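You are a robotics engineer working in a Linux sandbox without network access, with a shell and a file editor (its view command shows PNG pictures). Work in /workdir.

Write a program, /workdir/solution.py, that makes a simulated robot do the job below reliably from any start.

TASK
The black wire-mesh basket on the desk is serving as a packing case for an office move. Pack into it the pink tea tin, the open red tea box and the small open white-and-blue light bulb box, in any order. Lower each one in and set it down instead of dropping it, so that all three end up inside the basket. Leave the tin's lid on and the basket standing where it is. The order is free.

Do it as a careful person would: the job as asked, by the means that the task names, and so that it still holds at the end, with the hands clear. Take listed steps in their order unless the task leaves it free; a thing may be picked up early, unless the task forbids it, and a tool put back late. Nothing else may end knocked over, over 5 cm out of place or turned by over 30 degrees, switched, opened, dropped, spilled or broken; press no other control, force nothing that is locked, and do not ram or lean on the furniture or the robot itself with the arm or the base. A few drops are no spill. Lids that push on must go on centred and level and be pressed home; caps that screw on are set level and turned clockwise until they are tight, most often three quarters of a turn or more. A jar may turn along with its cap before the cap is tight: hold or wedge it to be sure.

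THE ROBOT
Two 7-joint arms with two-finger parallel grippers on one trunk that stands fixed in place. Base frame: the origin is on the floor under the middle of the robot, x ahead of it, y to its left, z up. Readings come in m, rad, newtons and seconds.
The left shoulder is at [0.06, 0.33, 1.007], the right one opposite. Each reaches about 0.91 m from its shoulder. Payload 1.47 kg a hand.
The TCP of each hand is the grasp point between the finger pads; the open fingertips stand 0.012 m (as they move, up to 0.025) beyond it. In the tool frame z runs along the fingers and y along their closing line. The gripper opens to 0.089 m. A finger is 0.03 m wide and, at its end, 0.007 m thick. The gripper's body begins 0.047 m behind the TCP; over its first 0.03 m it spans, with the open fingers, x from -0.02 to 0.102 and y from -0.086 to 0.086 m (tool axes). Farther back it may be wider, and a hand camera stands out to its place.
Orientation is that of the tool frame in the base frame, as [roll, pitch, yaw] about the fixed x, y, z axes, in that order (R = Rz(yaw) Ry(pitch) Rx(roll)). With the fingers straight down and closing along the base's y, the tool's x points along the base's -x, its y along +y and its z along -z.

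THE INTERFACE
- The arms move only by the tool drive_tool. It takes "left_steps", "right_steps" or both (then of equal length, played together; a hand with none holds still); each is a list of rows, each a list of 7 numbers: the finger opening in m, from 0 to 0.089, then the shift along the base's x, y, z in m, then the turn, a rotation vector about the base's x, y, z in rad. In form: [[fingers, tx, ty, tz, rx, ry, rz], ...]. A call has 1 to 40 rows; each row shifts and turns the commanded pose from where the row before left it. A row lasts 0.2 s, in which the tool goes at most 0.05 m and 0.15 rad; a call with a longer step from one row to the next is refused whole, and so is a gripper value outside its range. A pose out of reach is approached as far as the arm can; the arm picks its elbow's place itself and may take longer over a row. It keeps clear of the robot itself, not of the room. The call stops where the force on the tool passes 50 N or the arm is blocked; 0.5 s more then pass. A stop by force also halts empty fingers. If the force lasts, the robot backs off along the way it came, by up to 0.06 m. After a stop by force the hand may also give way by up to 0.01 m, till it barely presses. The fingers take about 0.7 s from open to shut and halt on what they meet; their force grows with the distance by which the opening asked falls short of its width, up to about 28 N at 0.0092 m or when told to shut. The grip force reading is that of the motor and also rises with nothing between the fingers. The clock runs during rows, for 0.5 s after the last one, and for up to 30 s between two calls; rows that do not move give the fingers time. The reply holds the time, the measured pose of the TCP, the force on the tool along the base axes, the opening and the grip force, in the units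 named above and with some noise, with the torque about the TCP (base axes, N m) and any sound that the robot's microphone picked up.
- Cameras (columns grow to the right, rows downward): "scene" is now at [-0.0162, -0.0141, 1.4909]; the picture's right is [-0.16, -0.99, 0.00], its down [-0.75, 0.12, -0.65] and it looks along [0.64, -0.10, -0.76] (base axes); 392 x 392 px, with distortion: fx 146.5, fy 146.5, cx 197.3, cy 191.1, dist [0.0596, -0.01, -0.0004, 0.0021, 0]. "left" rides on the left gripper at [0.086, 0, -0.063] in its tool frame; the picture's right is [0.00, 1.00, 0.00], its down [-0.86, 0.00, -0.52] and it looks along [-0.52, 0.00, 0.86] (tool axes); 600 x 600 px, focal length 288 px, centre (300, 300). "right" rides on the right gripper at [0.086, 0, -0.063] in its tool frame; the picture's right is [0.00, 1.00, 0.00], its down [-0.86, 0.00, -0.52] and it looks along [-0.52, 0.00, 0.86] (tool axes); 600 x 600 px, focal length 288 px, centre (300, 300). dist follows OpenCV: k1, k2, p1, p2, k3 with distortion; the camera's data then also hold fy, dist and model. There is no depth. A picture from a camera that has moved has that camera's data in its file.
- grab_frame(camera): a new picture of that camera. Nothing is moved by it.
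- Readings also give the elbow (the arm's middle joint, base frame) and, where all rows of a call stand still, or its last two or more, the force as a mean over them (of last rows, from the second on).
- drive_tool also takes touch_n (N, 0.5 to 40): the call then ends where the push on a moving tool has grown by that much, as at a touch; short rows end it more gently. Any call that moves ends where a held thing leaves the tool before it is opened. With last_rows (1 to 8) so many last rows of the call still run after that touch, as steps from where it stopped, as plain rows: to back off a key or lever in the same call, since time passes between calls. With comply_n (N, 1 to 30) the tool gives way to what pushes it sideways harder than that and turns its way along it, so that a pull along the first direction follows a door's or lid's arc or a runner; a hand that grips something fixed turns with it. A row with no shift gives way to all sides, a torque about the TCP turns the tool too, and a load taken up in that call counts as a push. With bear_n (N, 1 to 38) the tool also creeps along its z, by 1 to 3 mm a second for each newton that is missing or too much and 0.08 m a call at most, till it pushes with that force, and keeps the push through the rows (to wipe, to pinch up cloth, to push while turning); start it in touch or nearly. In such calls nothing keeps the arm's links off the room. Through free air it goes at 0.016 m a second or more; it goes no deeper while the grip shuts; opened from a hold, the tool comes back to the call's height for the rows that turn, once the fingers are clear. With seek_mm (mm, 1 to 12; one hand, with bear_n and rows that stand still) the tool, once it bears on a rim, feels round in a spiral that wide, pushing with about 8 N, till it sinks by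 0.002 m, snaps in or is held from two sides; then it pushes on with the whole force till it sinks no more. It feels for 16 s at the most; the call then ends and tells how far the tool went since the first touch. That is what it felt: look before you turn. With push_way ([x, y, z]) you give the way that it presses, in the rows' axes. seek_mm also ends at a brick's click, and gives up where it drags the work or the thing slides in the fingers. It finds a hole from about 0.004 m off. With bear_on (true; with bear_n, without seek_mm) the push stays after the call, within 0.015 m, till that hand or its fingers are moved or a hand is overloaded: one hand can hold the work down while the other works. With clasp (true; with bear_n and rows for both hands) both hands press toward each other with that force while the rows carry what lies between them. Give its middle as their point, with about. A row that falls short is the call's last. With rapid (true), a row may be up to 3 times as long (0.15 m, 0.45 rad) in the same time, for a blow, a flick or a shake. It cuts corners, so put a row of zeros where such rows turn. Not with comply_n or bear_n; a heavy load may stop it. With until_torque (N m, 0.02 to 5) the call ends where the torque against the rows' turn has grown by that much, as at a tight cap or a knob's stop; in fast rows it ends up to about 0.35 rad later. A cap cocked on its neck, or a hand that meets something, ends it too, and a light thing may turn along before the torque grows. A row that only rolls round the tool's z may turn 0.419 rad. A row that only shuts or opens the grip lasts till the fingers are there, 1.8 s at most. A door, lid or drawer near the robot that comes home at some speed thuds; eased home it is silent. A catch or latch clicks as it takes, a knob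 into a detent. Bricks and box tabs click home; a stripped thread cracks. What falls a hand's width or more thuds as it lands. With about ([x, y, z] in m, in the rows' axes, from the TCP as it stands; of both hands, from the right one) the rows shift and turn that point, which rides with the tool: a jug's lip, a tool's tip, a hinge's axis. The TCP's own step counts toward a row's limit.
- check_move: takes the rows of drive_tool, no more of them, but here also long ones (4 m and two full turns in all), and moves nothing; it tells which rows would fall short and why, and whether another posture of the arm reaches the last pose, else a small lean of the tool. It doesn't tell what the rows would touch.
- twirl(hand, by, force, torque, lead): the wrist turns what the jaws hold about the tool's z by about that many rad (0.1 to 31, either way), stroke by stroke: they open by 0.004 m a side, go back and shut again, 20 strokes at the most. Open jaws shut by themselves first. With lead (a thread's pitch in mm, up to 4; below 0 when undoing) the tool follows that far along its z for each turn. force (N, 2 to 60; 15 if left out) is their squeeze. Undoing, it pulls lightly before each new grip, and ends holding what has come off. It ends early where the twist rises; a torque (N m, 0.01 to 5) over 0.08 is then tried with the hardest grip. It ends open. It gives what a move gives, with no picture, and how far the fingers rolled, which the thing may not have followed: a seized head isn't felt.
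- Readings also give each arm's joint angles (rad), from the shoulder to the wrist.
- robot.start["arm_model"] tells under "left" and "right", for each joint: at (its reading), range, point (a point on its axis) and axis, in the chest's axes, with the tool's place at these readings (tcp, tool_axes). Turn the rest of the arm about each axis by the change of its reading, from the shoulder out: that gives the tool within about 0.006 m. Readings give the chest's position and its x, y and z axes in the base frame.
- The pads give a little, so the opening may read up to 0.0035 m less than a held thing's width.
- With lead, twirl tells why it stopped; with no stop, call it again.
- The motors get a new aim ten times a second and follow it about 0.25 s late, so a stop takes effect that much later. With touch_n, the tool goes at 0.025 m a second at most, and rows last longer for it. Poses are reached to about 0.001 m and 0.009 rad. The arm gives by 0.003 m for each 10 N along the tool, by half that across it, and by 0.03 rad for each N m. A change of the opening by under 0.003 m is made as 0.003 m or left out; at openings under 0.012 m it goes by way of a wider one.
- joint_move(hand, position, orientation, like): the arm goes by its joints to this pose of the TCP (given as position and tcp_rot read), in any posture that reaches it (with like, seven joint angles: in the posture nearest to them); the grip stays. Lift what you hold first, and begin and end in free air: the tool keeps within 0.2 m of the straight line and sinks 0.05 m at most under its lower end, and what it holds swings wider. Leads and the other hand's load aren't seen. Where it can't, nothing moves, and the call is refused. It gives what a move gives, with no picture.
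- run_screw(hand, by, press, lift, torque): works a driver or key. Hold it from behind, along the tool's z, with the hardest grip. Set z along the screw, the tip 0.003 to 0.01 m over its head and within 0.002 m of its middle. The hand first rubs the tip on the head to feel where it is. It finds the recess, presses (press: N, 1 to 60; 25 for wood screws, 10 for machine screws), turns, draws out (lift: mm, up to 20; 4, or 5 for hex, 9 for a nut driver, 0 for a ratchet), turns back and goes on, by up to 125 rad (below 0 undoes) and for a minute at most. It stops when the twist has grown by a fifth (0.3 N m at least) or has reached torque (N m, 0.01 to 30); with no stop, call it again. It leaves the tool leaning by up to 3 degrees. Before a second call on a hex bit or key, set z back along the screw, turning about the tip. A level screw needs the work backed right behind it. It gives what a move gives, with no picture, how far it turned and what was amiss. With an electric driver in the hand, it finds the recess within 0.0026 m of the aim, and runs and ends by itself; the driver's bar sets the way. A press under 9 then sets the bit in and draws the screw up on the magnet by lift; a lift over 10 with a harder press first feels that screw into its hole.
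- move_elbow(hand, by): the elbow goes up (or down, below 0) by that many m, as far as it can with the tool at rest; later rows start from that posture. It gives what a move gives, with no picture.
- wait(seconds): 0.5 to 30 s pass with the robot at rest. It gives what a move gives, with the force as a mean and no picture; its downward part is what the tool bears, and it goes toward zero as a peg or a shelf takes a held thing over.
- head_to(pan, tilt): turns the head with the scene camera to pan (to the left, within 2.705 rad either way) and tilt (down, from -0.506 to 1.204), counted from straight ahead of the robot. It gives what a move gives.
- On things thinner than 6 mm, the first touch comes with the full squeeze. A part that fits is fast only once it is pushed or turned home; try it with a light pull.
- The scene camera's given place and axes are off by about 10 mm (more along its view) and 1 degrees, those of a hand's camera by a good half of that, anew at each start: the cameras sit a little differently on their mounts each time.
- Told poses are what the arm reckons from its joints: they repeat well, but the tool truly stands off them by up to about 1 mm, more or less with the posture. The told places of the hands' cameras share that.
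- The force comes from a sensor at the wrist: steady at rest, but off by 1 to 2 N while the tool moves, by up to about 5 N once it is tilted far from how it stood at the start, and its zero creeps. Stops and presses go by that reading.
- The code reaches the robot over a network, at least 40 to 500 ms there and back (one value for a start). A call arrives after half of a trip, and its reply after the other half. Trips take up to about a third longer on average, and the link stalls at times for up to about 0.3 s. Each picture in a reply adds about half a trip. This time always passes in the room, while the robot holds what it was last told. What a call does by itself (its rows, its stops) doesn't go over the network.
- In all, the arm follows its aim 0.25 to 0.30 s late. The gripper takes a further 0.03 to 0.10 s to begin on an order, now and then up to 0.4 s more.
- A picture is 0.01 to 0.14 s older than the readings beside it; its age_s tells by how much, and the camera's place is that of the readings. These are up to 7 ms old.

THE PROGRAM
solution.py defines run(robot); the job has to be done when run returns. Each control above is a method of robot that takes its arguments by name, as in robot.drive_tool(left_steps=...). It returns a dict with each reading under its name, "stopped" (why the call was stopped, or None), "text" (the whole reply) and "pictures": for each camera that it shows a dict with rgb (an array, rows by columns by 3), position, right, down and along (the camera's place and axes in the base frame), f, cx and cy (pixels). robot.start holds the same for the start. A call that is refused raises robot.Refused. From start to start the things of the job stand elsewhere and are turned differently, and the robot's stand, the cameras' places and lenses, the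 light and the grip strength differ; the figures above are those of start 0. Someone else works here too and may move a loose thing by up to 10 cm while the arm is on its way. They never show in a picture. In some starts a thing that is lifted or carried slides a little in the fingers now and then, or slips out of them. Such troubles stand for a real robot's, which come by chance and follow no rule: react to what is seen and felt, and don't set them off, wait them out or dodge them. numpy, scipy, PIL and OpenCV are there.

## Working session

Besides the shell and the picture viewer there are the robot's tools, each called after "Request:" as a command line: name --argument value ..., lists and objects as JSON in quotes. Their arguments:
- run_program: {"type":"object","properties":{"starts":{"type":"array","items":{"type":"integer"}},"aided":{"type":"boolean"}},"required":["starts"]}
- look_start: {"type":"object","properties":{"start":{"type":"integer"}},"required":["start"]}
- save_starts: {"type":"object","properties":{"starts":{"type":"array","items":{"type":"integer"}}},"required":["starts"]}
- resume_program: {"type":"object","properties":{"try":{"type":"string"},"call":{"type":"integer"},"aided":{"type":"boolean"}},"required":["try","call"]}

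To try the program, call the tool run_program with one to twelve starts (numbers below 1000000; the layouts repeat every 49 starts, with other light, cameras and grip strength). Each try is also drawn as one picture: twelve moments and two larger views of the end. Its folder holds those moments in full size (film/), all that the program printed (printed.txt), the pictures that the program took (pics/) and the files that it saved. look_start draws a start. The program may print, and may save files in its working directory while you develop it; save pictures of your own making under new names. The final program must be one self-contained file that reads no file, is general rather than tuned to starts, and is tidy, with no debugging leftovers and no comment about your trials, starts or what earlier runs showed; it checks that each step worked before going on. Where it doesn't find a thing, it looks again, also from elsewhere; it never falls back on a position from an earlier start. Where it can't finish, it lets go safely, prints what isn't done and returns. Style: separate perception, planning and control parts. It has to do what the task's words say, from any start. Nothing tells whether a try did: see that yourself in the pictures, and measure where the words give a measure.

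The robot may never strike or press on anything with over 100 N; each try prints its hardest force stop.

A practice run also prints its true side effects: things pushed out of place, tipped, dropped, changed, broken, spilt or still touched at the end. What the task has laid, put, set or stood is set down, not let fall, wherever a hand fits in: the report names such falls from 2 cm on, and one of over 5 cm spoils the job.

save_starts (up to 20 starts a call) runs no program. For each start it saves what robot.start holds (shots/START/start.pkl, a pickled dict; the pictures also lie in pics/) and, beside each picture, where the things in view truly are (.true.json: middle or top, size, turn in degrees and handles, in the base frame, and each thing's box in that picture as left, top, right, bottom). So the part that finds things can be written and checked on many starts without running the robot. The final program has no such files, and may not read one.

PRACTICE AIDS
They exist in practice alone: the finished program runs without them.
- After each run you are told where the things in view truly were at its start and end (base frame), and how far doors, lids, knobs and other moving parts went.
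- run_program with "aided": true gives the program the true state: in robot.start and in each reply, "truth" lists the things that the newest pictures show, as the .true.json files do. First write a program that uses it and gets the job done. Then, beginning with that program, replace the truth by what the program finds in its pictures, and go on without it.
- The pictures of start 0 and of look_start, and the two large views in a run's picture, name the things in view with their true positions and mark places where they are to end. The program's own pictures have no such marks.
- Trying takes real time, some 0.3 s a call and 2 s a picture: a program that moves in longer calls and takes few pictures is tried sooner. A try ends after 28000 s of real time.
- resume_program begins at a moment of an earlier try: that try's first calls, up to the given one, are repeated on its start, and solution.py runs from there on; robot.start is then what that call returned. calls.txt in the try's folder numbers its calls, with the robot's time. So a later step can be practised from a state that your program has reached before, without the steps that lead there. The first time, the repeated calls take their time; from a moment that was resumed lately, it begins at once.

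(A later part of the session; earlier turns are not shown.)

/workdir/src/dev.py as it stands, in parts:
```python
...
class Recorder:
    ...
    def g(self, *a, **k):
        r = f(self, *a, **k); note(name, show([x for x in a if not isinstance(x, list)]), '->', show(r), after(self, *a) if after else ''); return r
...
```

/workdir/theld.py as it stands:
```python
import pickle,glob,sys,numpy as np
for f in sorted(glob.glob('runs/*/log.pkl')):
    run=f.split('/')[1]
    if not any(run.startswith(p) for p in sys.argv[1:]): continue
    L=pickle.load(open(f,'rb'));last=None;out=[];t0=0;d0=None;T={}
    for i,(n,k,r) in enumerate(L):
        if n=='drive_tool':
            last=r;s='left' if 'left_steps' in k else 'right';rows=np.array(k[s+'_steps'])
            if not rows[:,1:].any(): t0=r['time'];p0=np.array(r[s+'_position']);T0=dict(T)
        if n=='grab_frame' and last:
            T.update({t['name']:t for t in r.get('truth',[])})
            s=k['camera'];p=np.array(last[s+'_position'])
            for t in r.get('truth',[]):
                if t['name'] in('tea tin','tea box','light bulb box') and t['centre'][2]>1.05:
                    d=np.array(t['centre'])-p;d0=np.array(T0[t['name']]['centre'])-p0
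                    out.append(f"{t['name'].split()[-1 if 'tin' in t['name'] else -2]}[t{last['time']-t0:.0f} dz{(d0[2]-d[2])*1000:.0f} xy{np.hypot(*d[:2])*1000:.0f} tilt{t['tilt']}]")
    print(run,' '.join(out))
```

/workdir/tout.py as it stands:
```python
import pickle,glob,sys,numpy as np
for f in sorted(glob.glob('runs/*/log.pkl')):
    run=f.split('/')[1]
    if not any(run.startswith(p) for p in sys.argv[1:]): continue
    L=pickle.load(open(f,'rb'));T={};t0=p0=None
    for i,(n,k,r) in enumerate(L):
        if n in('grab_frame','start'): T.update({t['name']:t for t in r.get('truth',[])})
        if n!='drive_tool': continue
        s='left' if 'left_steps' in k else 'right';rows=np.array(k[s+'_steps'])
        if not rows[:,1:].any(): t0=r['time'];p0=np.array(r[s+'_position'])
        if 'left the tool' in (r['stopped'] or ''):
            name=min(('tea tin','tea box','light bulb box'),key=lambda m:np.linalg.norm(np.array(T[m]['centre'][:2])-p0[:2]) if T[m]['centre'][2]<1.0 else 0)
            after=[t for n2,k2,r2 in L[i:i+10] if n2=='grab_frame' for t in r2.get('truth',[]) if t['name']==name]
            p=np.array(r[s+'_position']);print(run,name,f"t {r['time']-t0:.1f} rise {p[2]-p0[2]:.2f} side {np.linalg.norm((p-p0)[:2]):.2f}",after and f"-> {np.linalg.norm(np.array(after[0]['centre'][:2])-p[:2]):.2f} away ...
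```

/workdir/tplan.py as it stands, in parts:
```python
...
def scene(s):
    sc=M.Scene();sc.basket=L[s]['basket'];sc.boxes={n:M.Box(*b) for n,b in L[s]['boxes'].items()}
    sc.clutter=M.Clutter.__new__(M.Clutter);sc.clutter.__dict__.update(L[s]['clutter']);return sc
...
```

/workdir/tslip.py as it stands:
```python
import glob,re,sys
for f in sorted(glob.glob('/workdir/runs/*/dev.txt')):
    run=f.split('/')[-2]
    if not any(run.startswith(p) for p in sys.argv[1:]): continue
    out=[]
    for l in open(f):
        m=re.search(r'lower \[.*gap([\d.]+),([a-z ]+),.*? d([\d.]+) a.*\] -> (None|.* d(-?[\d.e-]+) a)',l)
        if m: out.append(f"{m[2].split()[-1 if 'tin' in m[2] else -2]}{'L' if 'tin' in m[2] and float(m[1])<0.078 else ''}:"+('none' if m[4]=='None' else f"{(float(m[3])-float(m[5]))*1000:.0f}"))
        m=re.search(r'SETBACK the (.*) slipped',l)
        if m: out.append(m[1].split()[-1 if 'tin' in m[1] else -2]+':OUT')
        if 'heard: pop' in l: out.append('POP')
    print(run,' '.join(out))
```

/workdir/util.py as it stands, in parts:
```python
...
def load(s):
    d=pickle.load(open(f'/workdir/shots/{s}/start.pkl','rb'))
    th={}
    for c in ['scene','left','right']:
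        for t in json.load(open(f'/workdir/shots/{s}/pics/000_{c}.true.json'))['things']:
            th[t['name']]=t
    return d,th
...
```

Request:
run_program --starts '[0,4,6,10,12,17,18,20,22,24,25,31]' --aided true

```text
start 0: the program ran to its end; ended at 209 s after 94 calls; force stops 0; side effects: none; picture: runs/020_start0/film.png
truly, at the start (base frame, m): tea tin middle [0.581, -0.492, 0.806], turned -144.0 degrees; waste paper basket middle [0.534, -0.084, 0.895], turned 32.0 degrees; tea box middle [0.425, -0.493, 0.789], turned -155.0 degrees; light bulb box middle [0.468, 0.305, 0.809], turned 107.0 degrees
truly, at the end (base frame, m): tea tin middle [0.543, -0.084, 0.912], turned -69.0 degrees; waste paper basket middle [0.534, -0.084, 0.895], turned 32.0 degrees; tea box middle [0.544, -0.085, 0.99], turned -59.0 degrees; light bulb box middle [0.544, -0.082, 0.813], turned -61.0 degrees
truly, parts that move: touchpad slides from 0 (shut) to 1 (open) mm: -0 at the start, -0 to -0 on the way, -0 at the end; main mouse button slides from 0 (shut) to 1 (open) mm: -0 at the start, -0 to -0 on the way, -0 at the end; scroll wheel turns from 0 (shut) to 360 (open) degrees: -0 at the start, -0 to -0 on the way, -0 at the end; menu mouse button slides from 0 (shut) to 1 (open) mm: -0 at the start, -0 to -0 on the way, -0 at the end; left arrow key slides from 0 (shut) to 1 (open) mm: -0 at the start, -0 to -0 on the way, -0 at the end; second control key slides from 0 (shut) to 1 (open) mm: -0 at the start, -0 to -0 on the way, -0 at the end; second alt key slides from 0 (shut) to 1 (open) mm: -0 at the start, -0 to -0 on the way, -0 at the end; second shift key slides from 0 (shut) to 1 (open) mm: -0 at the start, -0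 to -0 on the way, -0 at the end

start 4: the program ran to its end; ended at 353 s after 147 calls; force stops 0; side effects: none; picture: runs/020_start4/film.png
truly, at the start (base frame, m): tea tin middle [0.554, -0.411, 0.806], turned -165.0 degrees; waste paper basket middle [0.543, -0.193, 0.895], turned 167.0 degrees; tea box middle [0.486, -0.532, 0.789], turned -27.0 degrees; light bulb box middle [0.56, 0.211, 0.809], turned 68.0 degrees
truly, at the end (base frame, m): tea tin middle [0.546, -0.197, 0.909], turned 96.0 degrees; waste paper basket middle [0.543, -0.193, 0.895], turned 167.0 degrees; tea box middle [0.548, -0.195, 0.987], turned 90.0 degrees; light bulb box middle [0.545, -0.191, 0.813], turned -179.0 degrees
truly, parts that move: touchpad slides from 0 (shut) to 1 (open) mm: -0 at the start, -0 to -0 on the way, -0 at the end; menu key slides from 0 (shut) to 1 (open) mm: -0 at the start, -0 to -0 on the way, -0 at the end; alt key slides from 0 (shut) to 1 (open) mm: -0 at the start, -0 to -0 on the way, -0 at the end; function key slides from 0 (shut) to 1 (open) mm: -0 at the start, -0 to -0 on the way, -0 at the end; control key slides from 0 (shut) to 1 (open) mm: -0 at the start, -0 to -0 on the way, -0 at the end; space bar slides from 0 (shut) to 1 (open) mm: -0 at the start, -0 to -0 on the way, -0 at the end; letter z key slides from 0 (shut) to 1 (open) mm: -0 at the start, -0 to -0 on the way, -0 at the end; letter x key slides from 0 (shut) to 1 (open) mm: -0 at the start, -0 to -0 on the way, -0 at the end
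Looking again: the tea box slipped out of the fingers.
Looking again: the tea box slipped out of the fingers.

start 6: the program ran to its end; ended at 223 s after 95 calls; force stops 0; side effects: none; picture: runs/020_start6/film.png
truly, at the start (base frame, m): tea tin middle [0.491, -0.24, 0.806], turned -41.0 degrees; waste paper basket middle [0.643, 0.191, 0.895], turned 86.0 degrees; tea box middle [0.61, -0.061, 0.789], turned 24.0 degrees; light bulb box middle [0.484, 0.41, 0.809], turned -25.0 degrees
truly, at the end (base frame, m): tea tin middle [0.64, 0.191, 0.912], turned 1.0 degrees; waste paper basket middle [0.643, 0.191, 0.895], turned 86.0 degrees; tea box middle [0.642, 0.192, 0.99], turned -4.0 degrees; light bulb box middle [0.646, 0.192, 0.813], turned 1.0 degrees
truly, parts that move: camera card door turns from 0 (shut) to 110 (open) degrees: 0 at the start, 0 to 0 on the way, 0 at the end; camera view key slides from 0 (shut) to 1 (open) mm: -0 at the start, -0 to -0 on the way, -0 at the end; shutter button slides from 0 (shut) to 2 (open) mm: -0 at the start, -0 to -0 on the way, -0 at the end; camera thumb wheel turns from 0 (shut) to 360 (open) degrees: -0 at the start, -0 to -0 on the way, -0 at the end; touchpad slides from 0 (shut) to 1 (open) mm: -0 at the start, -0 to -0 on the way, -0 at the end; control key slides from 0 (shut) to 1 (open) mm: -0 at the start, -0 to -0 on the way, -0 at the end; function key slides from 0 (shut) to 1 (open) mm: -0 at the start, -0 to -0 on the way, -0 at the end; menu key slides from 0 (shut) to 1 (open) mm: -0 at the start, -0 to -0 on the way, -0 at the end

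start 10: the program ran to its end; ended at 326 s after 147 calls; force stops 0; side effects: none; picture: runs/020_start10/film.png
truly, at the start (base frame, m): tea tin middle [0.689, -0.203, 0.806], turned -45.0 degrees; waste paper basket middle [0.688, 0.162, 0.895], turned 1.0 degrees; tea box middle [0.517, -0.193, 0.789], turned 88.0 degrees; light bulb box middle [0.477, 0.234, 0.809], turned 77.0 degrees
truly, at the end (base frame, m): tea tin middle [0.688, 0.169, 0.912], turned 0.0 degrees; waste paper basket middle [0.688, 0.162, 0.895], turned 1.0 degrees; tea box middle [0.689, 0.168, 0.99], turned 90.0 degrees; light bulb box middle [0.689, 0.166, 0.813], turned -90.0 degrees
truly, parts that move: touchpad slides from 0 (shut) to 1 (open) mm: -0 at the start, -0 to -0 on the way, -0 at the end; menu key slides from 0 (shut) to 1 (open) mm: -0 at the start, -0 to -0 on the way, -0 at the end; alt key slides from 0 (shut) to 1 (open) mm: -0 at the start, -0 to -0 on the way, -0 at the end; space bar slides from 0 (shut) to 1 (open) mm: -0 at the start, -0 to -0 on the way, -0 at the end; caps lock key slides from 0 (shut) to 1 (open) mm: -0 at the start, -0 to -0 on the way, -0 at the end; letter a key slides from 0 (shut) to 1 (open) mm: -0 at the start, -0 to -0 on the way, -0 at the end; letter s key slides from 0 (shut) to 1 (open) mm: -0 at the start, -0 to -0 on the way, -0 at the end; letter q key slides from 0 (shut) to 1 (open) mm: -0 at the start, -0 to -0 on the way, -0 at the end
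Looking again: the tea tin slipped out of the fingers.
Looking again: the tea tin slipped out of the fingers.

start 12: the program ran to its end; ended at 270 s after 125 calls; force stops 0; side effects: none; picture: runs/020_start12/film.png
truly, at the start (base frame, m): tea tin middle [0.682, -0.334, 0.806], turned -78.0 degrees; waste paper basket middle [0.561, -0.092, 0.895], turned 51.0 degrees; tea box middle [0.499, -0.433, 0.789], turned -55.0 degrees; light bulb box middle [0.624, 0.344, 0.809], turned 156.0 degrees
truly, at the end (base frame, m): tea tin middle [0.572, -0.093, 0.912], turned 115.0 degrees; waste paper basket middle [0.561, -0.092, 0.895], turned 51.0 degrees; tea box middle [0.572, -0.091, 0.99], turned 121.0 degrees; light bulb box middle [0.57, -0.089, 0.813], turned -60.0 degrees
truly, parts that move: camera card door turns from 0 (shut) to 110 (open) degrees: 0 at the start, 0 to 0 on the way, 0 at the end; shutter button slides from 0 (shut) to 2 (open) mm: -0 at the start, -0 to -0 on the way, -0 at the end; camera view key slides from 0 (shut) to 1 (open) mm: -0 at the start, -0 to -0 on the way, -0 at the end; camera thumb wheel turns from 0 (shut) to 360 (open) degrees: -0 at the start, -0 to -0 on the way, -0 at the end; touchpad slides from 0 (shut) to 1 (open) mm: -0 at the start, -0 to -0 on the way, -0 at the end; top pedestal drawer slides from 0 (shut) to 455 (open) mm: 0 at the start, 0 to 0 on the way, 0 at the end; main mouse button slides from 0 (shut) to 1 (open) mm: -0 at the start, -0 to -0 on the way, -0 at the end; space bar slides from 0 (shut) to 1 (open) mm: -0 at the start, -0 to -0 on the way, -0 at the end
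Looking again: the tea tin is not where it was.
Looking again: the tea tin slipped out of the fingers.

start 17: the program ran to its end; ended at 229 s after 94 calls; force stops 0; side effects: none; picture: runs/020_start17/film.png
truly, at the start (base frame, m): tea tin middle [0.614, -0.326, 0.806], turned 7.0 degrees; waste paper basket middle [0.599, -0.092, 0.895], turned 100.0 degrees; tea box middle [0.652, -0.489, 0.789], turned -81.0 degrees; light bulb box middle [0.531, 0.235, 0.809], turned 74.0 degrees
truly, at the end (base frame, m): tea tin middle [0.608, -0.09, 0.909], turned 53.0 degrees; waste paper basket middle [0.599, -0.092, 0.895], turned 100.0 degrees; tea box middle [0.608, -0.088, 0.987], turned 121.0 degrees; light bulb box middle [0.608, -0.091, 0.813], turned -150.0 degrees
truly, parts that move: touchpad slides from 0 (shut) to 1 (open) mm: -0 at the start, -0 to -0 on the way, -0 at the end; main mouse button slides from 0 (shut) to 1 (open) mm: -0 at the start, -0 to -0 on the way, -0 at the end; scroll wheel turns from 0 (shut) to 360 (open) degrees: -0 at the start, -0 to -0 on the way, -0 at the end; menu mouse button slides from 0 (shut) to 1 (open) mm: -0 at the start, -0 to -0 on the way, -0 at the end; second control key slides from 0 (shut) to 1 (open) mm: -0 at the start, -0 to -0 on the way, -0 at the end; second alt key slides from 0 (shut) to 1 (open) mm: -0 at the start, -0 to -0 on the way, -0 at the end; space bar slides from 0 (shut) to 1 (open) mm: -0 at the start, -0 to -0 on the way, -0 at the end; slash key slides from 0 (shut) to 1 (open) mm: -0 at the start, -0 to -0 on the way, -0 at the end

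start 18: the program ran to its end; ended at 288 s after 120 calls; force stops 0; side effects: none; picture: runs/020_start18/film.png
truly, at the start (base frame, m): tea tin middle [0.675, -0.31, 0.806], turned -90.0 degrees; waste paper basket middle [0.546, -0.084, 0.895], turned 169.0 degrees; tea box middle [0.549, -0.35, 0.789], turned -176.0 degrees; light bulb box middle [0.449, 0.182, 0.809], turned 163.0 degrees
truly, at the end (base frame, m): tea tin middle [0.554, -0.08, 0.912], turned 94.0 degrees; waste paper basket middle [0.546, -0.084, 0.895], turned 169.0 degrees; tea box middle [0.553, -0.081, 0.99], turned 119.0 degrees; light bulb box middle [0.554, -0.08, 0.813], turned -60.0 degrees
truly, parts that move: touchpad slides from 0 (shut) to 1 (open) mm: -0 at the start, -0 to -0 on the way, -0 at the end; main mouse button slides from 0 (shut) to 1 (open) mm: -0 at the start, -0 to -0 on the way, -0 at the end; scroll wheel turns from 0 (shut) to 360 (open) degrees: -0 at the start, -0 to -0 on the way, -0 at the end; menu mouse button slides from 0 (shut) to 1 (open) mm: -0 at the start, -0 to -0 on the way, -0 at the end; monitor screen turns from 0 (shut) to 20 (open) degrees: -0.1 at the start, -0.1 to -0.1 on the way, -0.1 at the end; second shift key slides from 0 (shut) to 1 (open) mm: -0 at the start, -0 to -0 on the way, -0 at the end; enter key slides from 0 (shut) to 1 (open) mm: -0 at the start, -0 to -0 on the way, -0 at the end; monitor neck turns from 0 (shut) to -30 (open) degrees: 0 at the start, 0 to 0 on the way, 0 at the end
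Looking again: the tea tin is not where it was.
Looking again: the tea box is not where it was.

start 20: the program ran to its end; ended at 207 s after 94 calls; force stops 0; side effects: none; picture: runs/020_start20/film.png
truly, at the start (base frame, m): tea tin middle [0.567, -0.231, 0.806], turned -143.0 degrees; waste paper basket middle [0.632, 0.052, 0.895], turned -22.0 degrees; tea box middle [0.516, -0.358, 0.789], turned 171.0 degrees; light bulb box middle [0.606, 0.37, 0.809], turned -128.0 degrees
truly, at the end (base frame, m): tea tin middle [0.631, 0.046, 0.912], turned 0.0 degrees; waste paper basket middle [0.632, 0.052, 0.895], turned -22.0 degrees; tea box middle [0.63, 0.046, 0.987], turned -179.0 degrees; light bulb box middle [0.633, 0.05, 0.813], turned -90.0 degrees
truly, parts that move: camera card door turns from 0 (shut) to 110 (open) degrees: 0 at the start, 0 to 0 on the way, 0 at the end; shutter button slides from 0 (shut) to 2 (open) mm: -0 at the start, -0 to -0 on the way, -0 at the end; camera view key slides from 0 (shut) to 1 (open) mm: -0 at the start, -0 to -0 on the way, -0 at the end; camera thumb wheel turns from 0 (shut) to 360 (open) degrees: -0 at the start, -0 to -0 on the way, -0 at the end; touchpad slides from 0 (shut) to 1 (open) mm: -0 at the start, -0 to -0 on the way, -0 at the end; space bar slides from 0 (shut) to 1 (open) mm: -0 at the start, -0 to -0 on the way, -0 at the end; second alt key slides from 0 (shut) to 1 (open) mm: -0 at the start, -0 to -0 on the way, -0 at the end; alt key slides from 0 (shut) to 1 (open) mm: -0 at the start, -0 to -0 on the way, -0 at the end

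start 22: the program ran to its end; ended at 264 s after 107 calls; force stops 0; side effects: none; picture: runs/020_start22/film.png
truly, at the start (base frame, m): tea tin middle [0.614, -0.124, 0.806], turned -108.0 degrees; waste paper basket middle [0.589, 0.12, 0.895], turned 108.0 degrees; tea box middle [0.453, -0.184, 0.789], turned 135.0 degrees; light bulb box middle [0.407, 0.353, 0.809], turned -62.0 degrees
truly, at the end (base frame, m): tea tin middle [0.588, 0.12, 0.912], turned -178.0 degrees; waste paper basket middle [0.589, 0.12, 0.895], turned 108.0 degrees; tea box middle [0.592, 0.121, 0.987], turned 88.0 degrees; light bulb box middle [0.59, 0.12, 0.813], turned 0.0 degrees
truly, parts that move: camera card door turns from 0 (shut) to 110 (open) degrees: 0 at the start, 0 to 0 on the way, 0 at the end; shutter button slides from 0 (shut) to 2 (open) mm: -0 at the start, -0 to -0 on the way, -0 at the end; camera view key slides from 0 (shut) to 1 (open) mm: -0 at the start, -0 to -0 on the way, -0 at the end; camera thumb wheel turns from 0 (shut) to 360 (open) degrees: -0 at the start, -0 to -0 on the way, -0 at the end; touchpad slides from 0 (shut) to 1 (open) mm: -0 at the start, -0 to -0 on the way, -0 at the end; control key slides from 0 (shut) to 1 (open) mm: -0 at the start, -0 to -0 on the way, -0 at the end; function key slides from 0 (shut) to 1 (open) mm: -0 at the start, -0 to -0 on the way, -0 at the end; menu key slides from 0 (shut) to 1 (open) mm: -0 at the start, -0 to -0 on the way, -0 at the end
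Looking again: the light bulb box is not where it was.

start 24: the program ran to its end; ended at 242 s after 105 calls; force stops 0; side effects: none; picture: runs/020_start24/film.png
truly, at the start (base frame, m): tea tin middle [0.571, -0.47, 0.806], turned -4.0 degrees; waste paper basket middle [0.552, 0.002, 0.895], turned -82.0 degrees; tea box middle [0.608, -0.309, 0.789], turned 67.0 degrees; light bulb box middle [0.519, 0.414, 0.809], turned 115.0 degrees
truly, at the end (base frame, m): tea tin middle [0.555, -0.003, 0.909], turned -180.0 degrees; waste paper basket middle [0.552, 0.002, 0.895], turned -82.0 degrees; tea box middle [0.555, -0.001, 0.987], turned 90.0 degrees; light bulb box middle [0.553, 0.0, 0.813], turned -180.0 degrees
truly, parts that move: camera card door turns from 0 (shut) to 110 (open) degrees: 0 at the start, 0 to 0 on the way, 0 at the end; camera view key slides from 0 (shut) to 1 (open) mm: -0 at the start, -0 to -0 on the way, -0 at the end; camera thumb wheel turns from 0 (shut) to 360 (open) degrees: -0 at the start, -0 to -0 on the way, -0 at the end; touchpad slides from 0 (shut) to 1 (open) mm: -0 at the start, -0 to -0 on the way, -0 at the end; left arrow key slides from 0 (shut) to 1 (open) mm: -0 at the start, -0 to -0 on the way, -0 at the end; down arrow key slides from 0 (shut) to 1 (open) mm: -0 at the start, -0 to -0 on the way, -0 at the end; right arrow key slides from 0 (shut) to 1 (open) mm: -0 at the start, -0 to -0 on the way, -0 at the end; second control key slides from 0 (shut) to 1 (open) mm: -0 at the start, -0 to -0 on the way, -0 at the end
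Looking again: the tea box is not where it was.

start 25: the program ran to its end; ended at 302 s after 140 calls; force stops 0; side effects: none; picture: runs/020_start25/film.png
truly, at the start (base frame, m): tea tin middle [0.635, -0.215, 0.806], turned 49.0 degrees; waste paper basket middle [0.576, 0.096, 0.895], turned -117.0 degrees; tea box middle [0.511, -0.404, 0.789], turned 71.0 degrees; light bulb box middle [0.592, 0.4, 0.809], turned 111.0 degrees
truly, at the end (base frame, m): tea tin middle [0.589, 0.092, 0.909], turned 120.0 degrees; waste paper basket middle [0.576, 0.096, 0.895], turned -117.0 degrees; tea box middle [0.589, 0.093, 0.987], turned 29.0 degrees; light bulb box middle [0.587, 0.092, 0.813], turned 120.0 degrees
truly, parts that move: shutter button slides from 0 (shut) to 2 (open) mm: -0 at the start, -0 to -0 on the way, -0 at the end; camera card door turns from 0 (shut) to 110 (open) degrees: 0 at the start, 0 to 0 on the way, 0 at the end; camera view key slides from 0 (shut) to 1 (open) mm: -0 at the start, -0 to -0 on the way, -0 at the end; camera thumb wheel turns from 0 (shut) to 360 (open) degrees: -0 at the start, -0 to -0 on the way, -0 at the end; control key slides from 0 (shut) to 1 (open) mm: -0 at the start, -0 to -0 on the way, -0 at the end; function key slides from 0 (shut) to 1 (open) mm: -0 at the start, -0 to -0 on the way, -0 at the end; shift key slides from 0 (shut) to 1 (open) mm: -0 at the start, -0 to -0 on the way, -0 at the end; touchpad slides from 0 (shut) to 1 (open) mm: -0 at the start, -0 to -0 on the way, -0 at the end
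Looking again: the light bulb box is not where it was.
Looking again: the tea tin slipped out of the fingers.
Looking again: the tea tin slipped out of the fingers.

start 31: the program ran to its end; ended at 273 s after 125 calls; force stops 0; side effects: none; picture: runs/020_start31/film.png
truly, at the start (base frame, m): tea tin middle [0.564, -0.279, 0.806], turned -105.0 degrees; waste paper basket middle [0.517, 0.047, 0.895], turned -166.0 degrees; tea box middle [0.429, -0.211, 0.789], turned -1.0 degrees; light bulb box middle [0.435, 0.466, 0.809], turned 5.0 degrees
truly, at the end (base frame, m): tea tin middle [0.518, 0.044, 0.912], turned -179.0 degrees; waste paper basket middle [0.517, 0.047, 0.895], turned -166.0 degrees; tea box middle [0.517, 0.046, 0.988], turned 1.0 degrees; light bulb box middle [0.517, 0.046, 0.813], turned 91.0 degrees
truly, parts that move: camera card door turns from 0 (shut) to 110 (open) degrees: 0 at the start, 0 to 0 on the way, 0 at the end; camera view key slides from 0 (shut) to 1 (open) mm: -0 at the start, -0 to -0 on the way, -0 at the end; shutter button slides from 0 (shut) to 2 (open) mm: -0 at the start, -0 to -0 on the way, -0 at the end; camera thumb wheel turns from 0 (shut) to 360 (open) degrees: -0 at the start, -0 to -0 on the way, -0 at the end; top pedestal drawer slides from 0 (shut) to 455 (open) mm: 0 at the start, 0 to 0 on the way, 0 at the end; touchpad slides from 0 (shut) to 1 (open) mm: -0 at the start, -0 to -0 on the way, -0 at the end; space bar slides from 0 (shut) to 1 (open) mm: -0 at the start, -0 to -0 on the way, -0 at the end; second alt key slides from 0 (shut) to 1 (open) mm: -0 at the start, -0 to -0 on the way, -0 at the end
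Looking again: the tea tin is not where it was.
Looking again: the tea tin slipped out of the fingers.
```

```bash
cd /workdir && cp solution.py old/solution_v2_dev.py && cp -r src old/src_v2 && python3 tslip.py 020; python3 tout.py 020; python3 theld.py 020; grep -h "STOP\|heard\|short" runs/020_*/dev.txt | cut -c13-120 | sort | uniq -c | sort -rn | head -20; for r in runs/020_*; do echo -n "$r "; grep -A3 " tip \[" $r/dev.txt | head -0; grep -B3 " tip \[" $r/dev.txt | grep "locate\|refit" | tail -2 | sed 's/.*-> //' | tr '\n' ' '; echo; done
```

```text
020_start0 bulb:0 tinL:1 tea:-2
020_start10 bulb:27 tinL:6 tin:OUT tin:OUT tinL:7 tea:-2
020_start12 bulb:10 tin:OUT tinL:1 tea:14
020_start17 bulb:6 tinL:2 tea:8
020_start18 bulb:-0 tinL:2 tea:-2
020_start20 bulb:-1 tinL:19 tea:-2
020_start22 bulb:1 tinL:1 tea:-5
020_start24 bulb:-0 tinL:2 tea:22
020_start25 bulb:9 tin:OUT tin:OUT tinL:-2 tea:7
020_start31 bulb:0 tin:OUT tinL:3 tea:1
020_start4 bulb:4 bulb:-1 tinL:2 tea:OUT tea:OUT tea:-5
020_start6 bulb:0 tinL:1 tea:-2
020_start10 tea tin t 1.7 rise 0.11 side 0.03 -> 0.04 away tilt 88 z 0.789
020_start10 tea tin t 1.6 rise 0.11 side 0.04 -> 0.06 away tilt 88 z 0.789
020_start12 tea tin t 1.7 rise 0.11 side 0.00 -> 0.00 away tilt 88 z 0.789
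020_start25 tea tin t 2.1 rise 0.15 side 0.00 -> 0.06 away tilt 88 z 0.789
020_start25 tea tin t 2.0 rise 0.11 side 0.04 -> 0.04 away tilt 88 z 0.789
020_start31 tea tin t 2.4 rise 0.21 side 0.00 -> 0.09 away tilt 88 z 0.789
020_start4 tea box t 2.8 rise 0.25 side 0.00 -> 0.00 away tilt 0 z 0.789
020_start4 tea box t 1.8 rise 0.10 side 0.00 -> 0.00 away tilt 0 z 0.789
020_start0 bulb[t9 dz-1 xy12 tilt17] tin[t7 dz-0 xy3 tilt88] tea[t7 dz1 xy1 tilt1]
020_start10 bulb[t9 dz12 xy22 tilt23] tin[t9 dz3 xy7 tilt78] tea[t6 dz-1 xy2 tilt16]
020_start12 bulb[t10 dz7 xy17 tilt21] tin[t6 dz-0 xy2 tilt87] tea[t9 dz15 xy3 tilt5]
020_start17 bulb[t11 dz1 xy18 tilt27] tin[t8 dz4 xy3 tilt88] tea[t10 dz12 xy5 tilt11]
020_start18 bulb[t10 dz-2 xy12 tilt18] tin[t9 dz0 xy2 tilt88] tea[t7 dz0 xy1 tilt3]
020_start20 bulb[t6 dz-3 xy12 tilt25] tin[t8 dz8 xy6 tilt96] tea[t7 dz3 xy6 tilt14]
020_start22 bulb[t7 dz-1 xy5 tilt10] tin[t8 dz1 xy2 tilt74] tea[t7 dz0 xy1 tilt6]
020_start24 bulb[t7 dz-1 xy9 tilt18] tin[t10 dz5 xy3 tilt84] tea[t7 dz20 xy7 tilt10]
020_start25 bulb[t6 dz4 xy4 tilt7] tin[t6 dz0 xy4 tilt98] tea[t7 dz-1 xy3 tilt10]
020_start31 bulb[t7 dz-1 xy3 tilt8] tin[t10 dz3 xy2 tilt84] tea[t6 dz6 xy3 tilt9]
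020_start4 bulb[t6 dz1 xy2 tilt0] tin[t7 dz3 xy11 tilt86] tea[t8 dz-0 xy0 tilt0]
020_start6 bulb[t6 dz-0 xy8 tilt14] tin[t7 dz-0 xy2 tilt98] tea[t7 dz0 xy0 tilt0]
      2 TOP stopped in row 5 (right hand): the held thing left the tool; the commanded pose is now the measured one
      2 TOP stopped in row 5 (left hand): the held thing left the tool; the commanded pose is now the measured one
      1 heard: thud
      1 eard: thud
      1 TOP stopped in row 8 (right hand): the held thing left the tool; the commanded pose is now the measured one
      1 TOP stopped in row 6 (right hand): the held thing left the tool; the commanded pose is now the measured one
      1 STOP stopped in row 9 (right hand): the held thing left the tool; the commanded pose is now the measured one
      1 STOP stopped in row 5 (right hand): the held thing left the tool; the commanded pose is now the measured one
runs/020_start0 [Box(0.665,-0.430,37,h0.082,b0.750),0.013,1.022]  True Box(0.665,-0.430,37,h0.082,b0.750) err[3. 3.] tilt88 z0.789 
runs/020_start10 [Box(0.640,-0.285,61,h0.082,b0.750),0.004,1.106]  True Box(0.640,-0.285,61,h0.082,b0.750) err[-3. -1.] tilt88 z0.789 
runs/020_start12 [Box(0.678,-0.438,-92,h0.082,b0.750),0.012,1.032]  True Box(0.678,-0.438,-92,h0.082,b0.750) err[ 1. -3.] tilt88 z0.789 
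runs/020_start17 [Box(0.520,-0.311,-11,h0.082,b0.750),0.002,1.079]  True Box(0.520,-0.311,-11,h0.082,b0.750) err[ 1. -1.] tilt88 z0.789 
runs/020_start18 [Box(0.673,-0.412,89,h0.082,b0.750),0.011,1.038]  True Box(0.673,-0.412,89,h0.082,b0.750) err[-1.  3.] tilt88 z0.789 
runs/020_start20 [Box(0.487,-0.169,-39,h0.082,b0.750),0.009,1.238]  True Box(0.487,-0.169,-39,h0.082,b0.750) err[ 1. -2.] tilt88 z0.789 
runs/020_start22 [Box(0.609,-0.224,-93,h0.082,b0.750),0.009,1.064]  True Box(0.609,-0.224,-93,h0.082,b0.750) err[-0. -0.] tilt88 z0.789 
runs/020_start24 [Box(0.563,-0.569,85,h0.082,b0.750),0.005,1.19]  True Box(0.563,-0.569,85,h0.082,b0.750) err[-1.  0.] tilt88 z0.789 
runs/020_start25 [Box(0.540,-0.169,154,h0.082,b0.750),0.013,1.109]  True Box(0.540,-0.169,154,h0.082,b0.750) err[-3.  2.] tilt88 z0.789 
runs/020_start31 [Box(0.536,-0.377,76,h0.082,b0.750),0.009,1.152]  True Box(0.536,-0.377,76,h0.082,b0.750) err[-1.  1.] tilt88 z0.789 
runs/020_start4 [Box(0.454,-0.414,-0,h0.082,b0.750),0.008,1.049]  True Box(0.454,-0.414,-0,h0.082,b0.750) err[ 3. -2.] tilt88 z0.789 
runs/020_start6 [Box(0.457,-0.142,-71,h0.082,b0.750),0.01,1.139]  True Box(0.457,-0.142,-71,h0.082,b0.750) err[0. 2.] tilt88 z0.789 
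```

View /workdir/runs/020_start25/film.png

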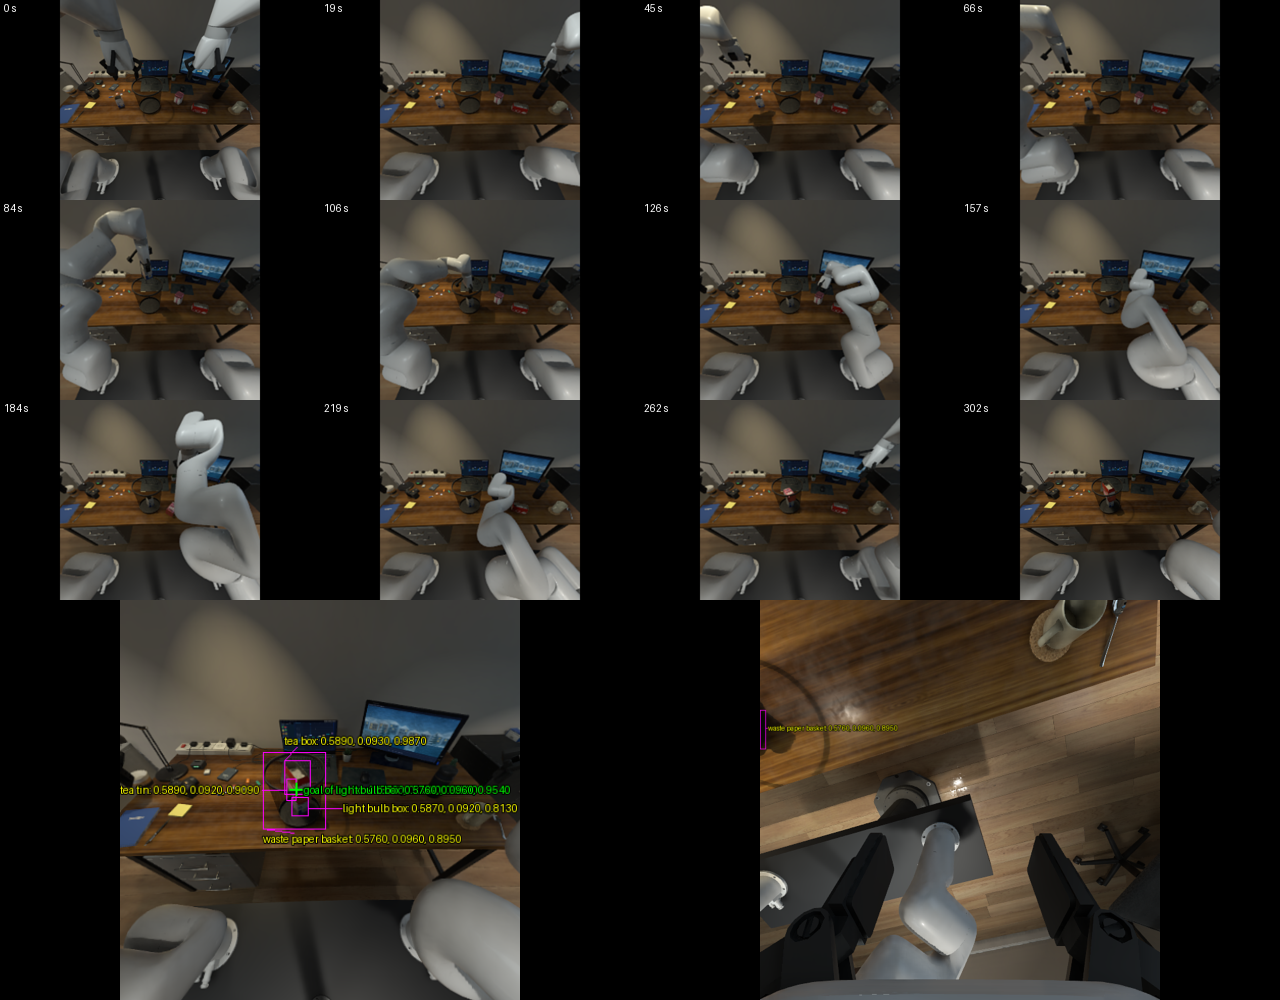

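```bash
cd /workdir && for r in 12 18 22 24 25 31; do echo "== $r"; grep -B3 -A0 "SETBACK.*not where" runs/020_start$r/dev.txt | cut -c1-190; grep -A14 "SETBACK.*not where" runs/020_start$r/dev.txt | grep "seek" | cut -c1-200; done; python3 - <<'E'
import json,glob,pickle,numpy as np
j=json.load(open(glob.glob('/workdir/shots/0/pics/*scene.true.json')[0]))
for t in (j if isinstance(j,list) else j.get('things',j)):
    if isinstance(t,dict) and ('goal' in t.get('name','') or 'basket' in t.get('name','')): print(t)
for f in sorted(glob.glob('/workdir/runs/020*/log.pkl')):
    L=pickle.load(open(f,'rb'))
    for n,k,r in L:
        if n=='drive_tool' and k.get('touch_n')==12.0:
            s='left' if 'left_steps' in k else 'right';print(f.split('/')[-2],len(k[s+'_steps']),r[s+'_wrist_force'],r[s+'_wrist_torque'],r[s+'_finger_gap'],r[s+'_gripper_force'],r['stopped'])
print([t for n,k,r in L[-12:] if n=='grab_frame' for t in r['truth'] if 'goal' in t['name'] or 'basket' in t['name']][-4:])
E
```

```text
== 12
 135.2 #59 locate [tea box] -> [Box(0.498,-0.435,130,h0.078,b0.750),0.001,0.875] 
 139.1 #61 locate [tea tin] -> [Box(0.684,-0.429,-83,h0.082,b0.750),0.007,0.387] 
 139.1 #61 refit [tea tin] -> False Box(0.678,-0.433,-93,h0.082,b0.750) err[1. 2.] tilt88 z0.789
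 142.6 #62 SETBACK the tea tin is not where it was [ 0.678 -0.433]
== 18
 149.1 #59 locate [tea box] -> [Box(0.549,-0.349,5,h0.078,b0.750),0.004,0.981] 
 153.8 #61 locate [tea tin] -> [Box(0.686,-0.408,90,h0.082,b0.750),0.012,0.443] 
 153.8 #61 refit [tea tin] -> False Box(0.675,-0.415,89,h0.082,b0.750) err[1. 0.] tilt88 z0.789
 158.6 #62 SETBACK the tea tin is not where it was [ 0.675 -0.415]
--
 223.6 #91 refit [tea box] -> True Box(0.550,-0.350,3,h0.078,b0.750) err[1. 0.] tilt0 z0.789
 228.2 #93 locate [tea box] -> [Box(0.612,-0.336,5,h0.078,b0.750),0.064,0.536] 
 228.2 #93 refit [tea box] -> False Box(0.550,-0.350,3,h0.078,b0.750) err[-80. -15.] tilt0 z0.789
 231.6 #94 SETBACK the tea box is not where it was [ 0.55 -0.35]
 239.7 #100 seek [tea box,[[0.34,0.8],[-0.6,-0.1]],0.7] -> None Box(0.632,-0.336,5,h0.078,b0.750) err[ 2. -1.] tilt0 z0.789
== 22
  51.6 #21 refit [light bulb box] -> True Box(0.407,0.354,28,h0.118,b0.750) err[-0.  1.] tilt0 z0.809
  57.0 #23 locate [light bulb box] -> [Box(0.469,0.329,28,h0.118,b0.750),0.067,0.977] 
  57.0 #23 refit [light bulb box] -> False Box(0.407,0.354,28,h0.118,b0.750) err[-59.  27.] tilt0 z0.809
  60.4 #24 SETBACK the light bulb box is not where it was [0.407 0.354]
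  67.4 #30 seek [light bulb box,[[0.34,0.657],[0.104,0.604]],0.7] -> None Box(0.466,0.329,27,h0.118,b0.750) err[0. 2.] tilt0 z0.809
== 24
 181.4 #77 refit [tea box] -> True Box(0.609,-0.311,67,h0.078,b0.750) err[ 1. -2.] tilt0 z0.789
 185.7 #79 locate [tea box] -> [Box(0.542,-0.354,67,h0.078,b0.750),0.08,1.015] 
 185.7 #79 refit [tea box] -> False Box(0.609,-0.311,67,h0.078,b0.750) err[67. 42.] tilt0 z0.789
 188.9 #80 SETBACK the tea box is not where it was [ 0.609 -0.311]
 197.7 #86 seek [tea box,[[0.359,0.859],[-0.561,-0.061]],0.7] -> None Box(0.540,-0.354,68,h0.078,b0.750) err[-2. -1.] tilt0 z0.789
== 25
  47.5 #21 refit [light bulb box] -> True Box(0.593,0.400,19,h0.118,b0.750) err[1. 0.] tilt0 z0.809
  51.5 #23 locate [light bulb box] -> [Box(0.569,0.305,22,h0.118,b0.750),0.097,0.981] 
  51.5 #23 refit [light bulb box] -> False Box(0.593,0.400,19,h0.118,b0.750) err[25. 94.] tilt0 z0.809
  54.5 #24 SETBACK the light bulb box is not where it was [0.593 0.4  ]
  60.3 #30 seek [light bulb box,[[0.343,0.843],[0.15,0.65]],0.7] -> None Box(0.569,0.305,23,h0.118,b0.750) err[ 1. -1.] tilt0 z0.809
== 31
 134.5 #59 locate [tea box] -> [Box(0.520,-0.293,0,h0.078,b0.750),0.123,0.294] 
 138.7 #61 locate [tea tin] -> [Box(0.532,-0.371,76,h0.082,b0.750),0.009,0.432] 
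 138.7 #61 refit [tea tin] -> False Box(0.536,-0.379,75,h0.082,b0.750) err[-1. -1.] tilt88 z0.789
 142.6 #62 SETBACK the tea tin is not where it was [ 0.536 -0.379]
{'name': 'waste paper basket', 'centre': [0.534, -0.084, 0.895], 'size': [0.26, 0.26, 0.29], 'yaw': 32.0, 'tilt': 0, 'foot_top_z': [0.75, 1.04], 'box': [166, 153, 220, 217]}
020_start0 20 [-2.9, -0.9, 4.3] [0.08, 0.02, 0.01] 0.0816 9.3 None
020_start10 25 [0.0, 0.7, -1.0] [0.05, 0.0, 0.02] 0.0815 8.7 None
020_start12 25 [-2.4, 2.0, 4.5] [0.08, 0.11, -0.04] 0.0817 11.8 None
020_start17 25 [0.8, 0.1, 0.2] [-0.03, -0.05, 0.01] 0.0816 13.4 None
020_start18 20 [-0.8, 2.5, 4.2] [-0.06, 0.14, 0.02] 0.0815 9.4 None
020_start20 25 [1.1, -2.0, 4.0] [-0.04, 0.02, 0.01] 0.0815 13.1 None
020_start22 25 [-1.7, 1.7, 5.8] [0.03, 0.06, 0.01] 0.0816 9.0 None
020_start24 20 [-0.4, 0.0, -0.9] [0.08, -0.02, 0.0] 0.0816 6.8 None
020_start25 25 [1.5, -1.4, 4.7] [-0.07, 0.09, 0.0] 0.0816 11.0 None
020_start31 20 [0.7, 1.0, 0.6] [0.03, -0.03, 0.0] 0.0816 9.1 None
020_start4 25 [0.4, 0.7, 1.1] [-0.01, -0.08, 0.01] 0.0815 11.5 None
020_start6 25 [-1.6, -2.9, 5.5] [-0.15, 0.07, 0.02] 0.0816 11.2 None
[{'name': 'waste paper basket', 'centre': [0.643, 0.191, 0.895], 'size': [0.26, 0.26, 0.29], 'yaw': 86.0, 'tilt': 0, 'foot_top_z': [0.75, 1.04]}, {'name': 'waste paper basket', 'centre': [0.643, 0.191, 0.895], 'size': [0.26, 0.26, 0.29], 'yaw': 86.0, 'tilt': 0, 'foot_top_z': [0.75, 1.04]}, {'name': 'waste paper basket', 'centre': [0.643, 0.191, 0.895], 'size': [0.26, 0.26, 0.29], 'yaw': 86.0, 'tilt': 0, 'foot_top_z': [0.75, 1.04]}]
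```

```bash
cd /workdir && ls runs/020_start25/ runs/020_start25/film; python3 - <<'E'
import cv2,numpy as np
a=cv2.imread('/workdir/runs/020_start25/film.png')[770:810,290:540]
b=cv2.imread('/workdir/start0/pics/000_scene.png')[185:215,180:392]
ims=[cv2.resize(a,None,fx=5,fy=5,interpolation=cv2.INTER_CUBIC),cv2.resize(b,(1250,int(30*1250/212)),interpolation=cv2.INTER_CUBIC)]
for r in ('016_start33','020_start0','020_start10'):
    f=cv2.imread(f'/workdir/runs/{r}/film.png')[600:1000];g=(f[...,1]>180)&(f[...,2]<90)&(f[...,0]<90);g[:,640:]=0;y=int(np.median(np.nonzero(g)[0]));x=np.nonzero(g)[1].min()
    ims.append(cv2.resize(f[y-15:y+15,x:x+250],None,fx=5,fy=5,interpolation=cv2.INTER_CUBIC))
cv2.imwrite('/workdir/viz/a.png',np.vstack(ims))
E
```

```text
runs/020_start25/:
calls.txt
dev.txt
film
film.png
log.pkl
pics
printed.txt
solution.py

runs/020_start25/film:
00_0s.png
01_19s.png
02_45s.png
03_66s.png
04_84s.png
05_106s.png
06_126s.png
07_157s.png
08_184s.png
09_219s.png
10_262s.png
11_302s.png
```

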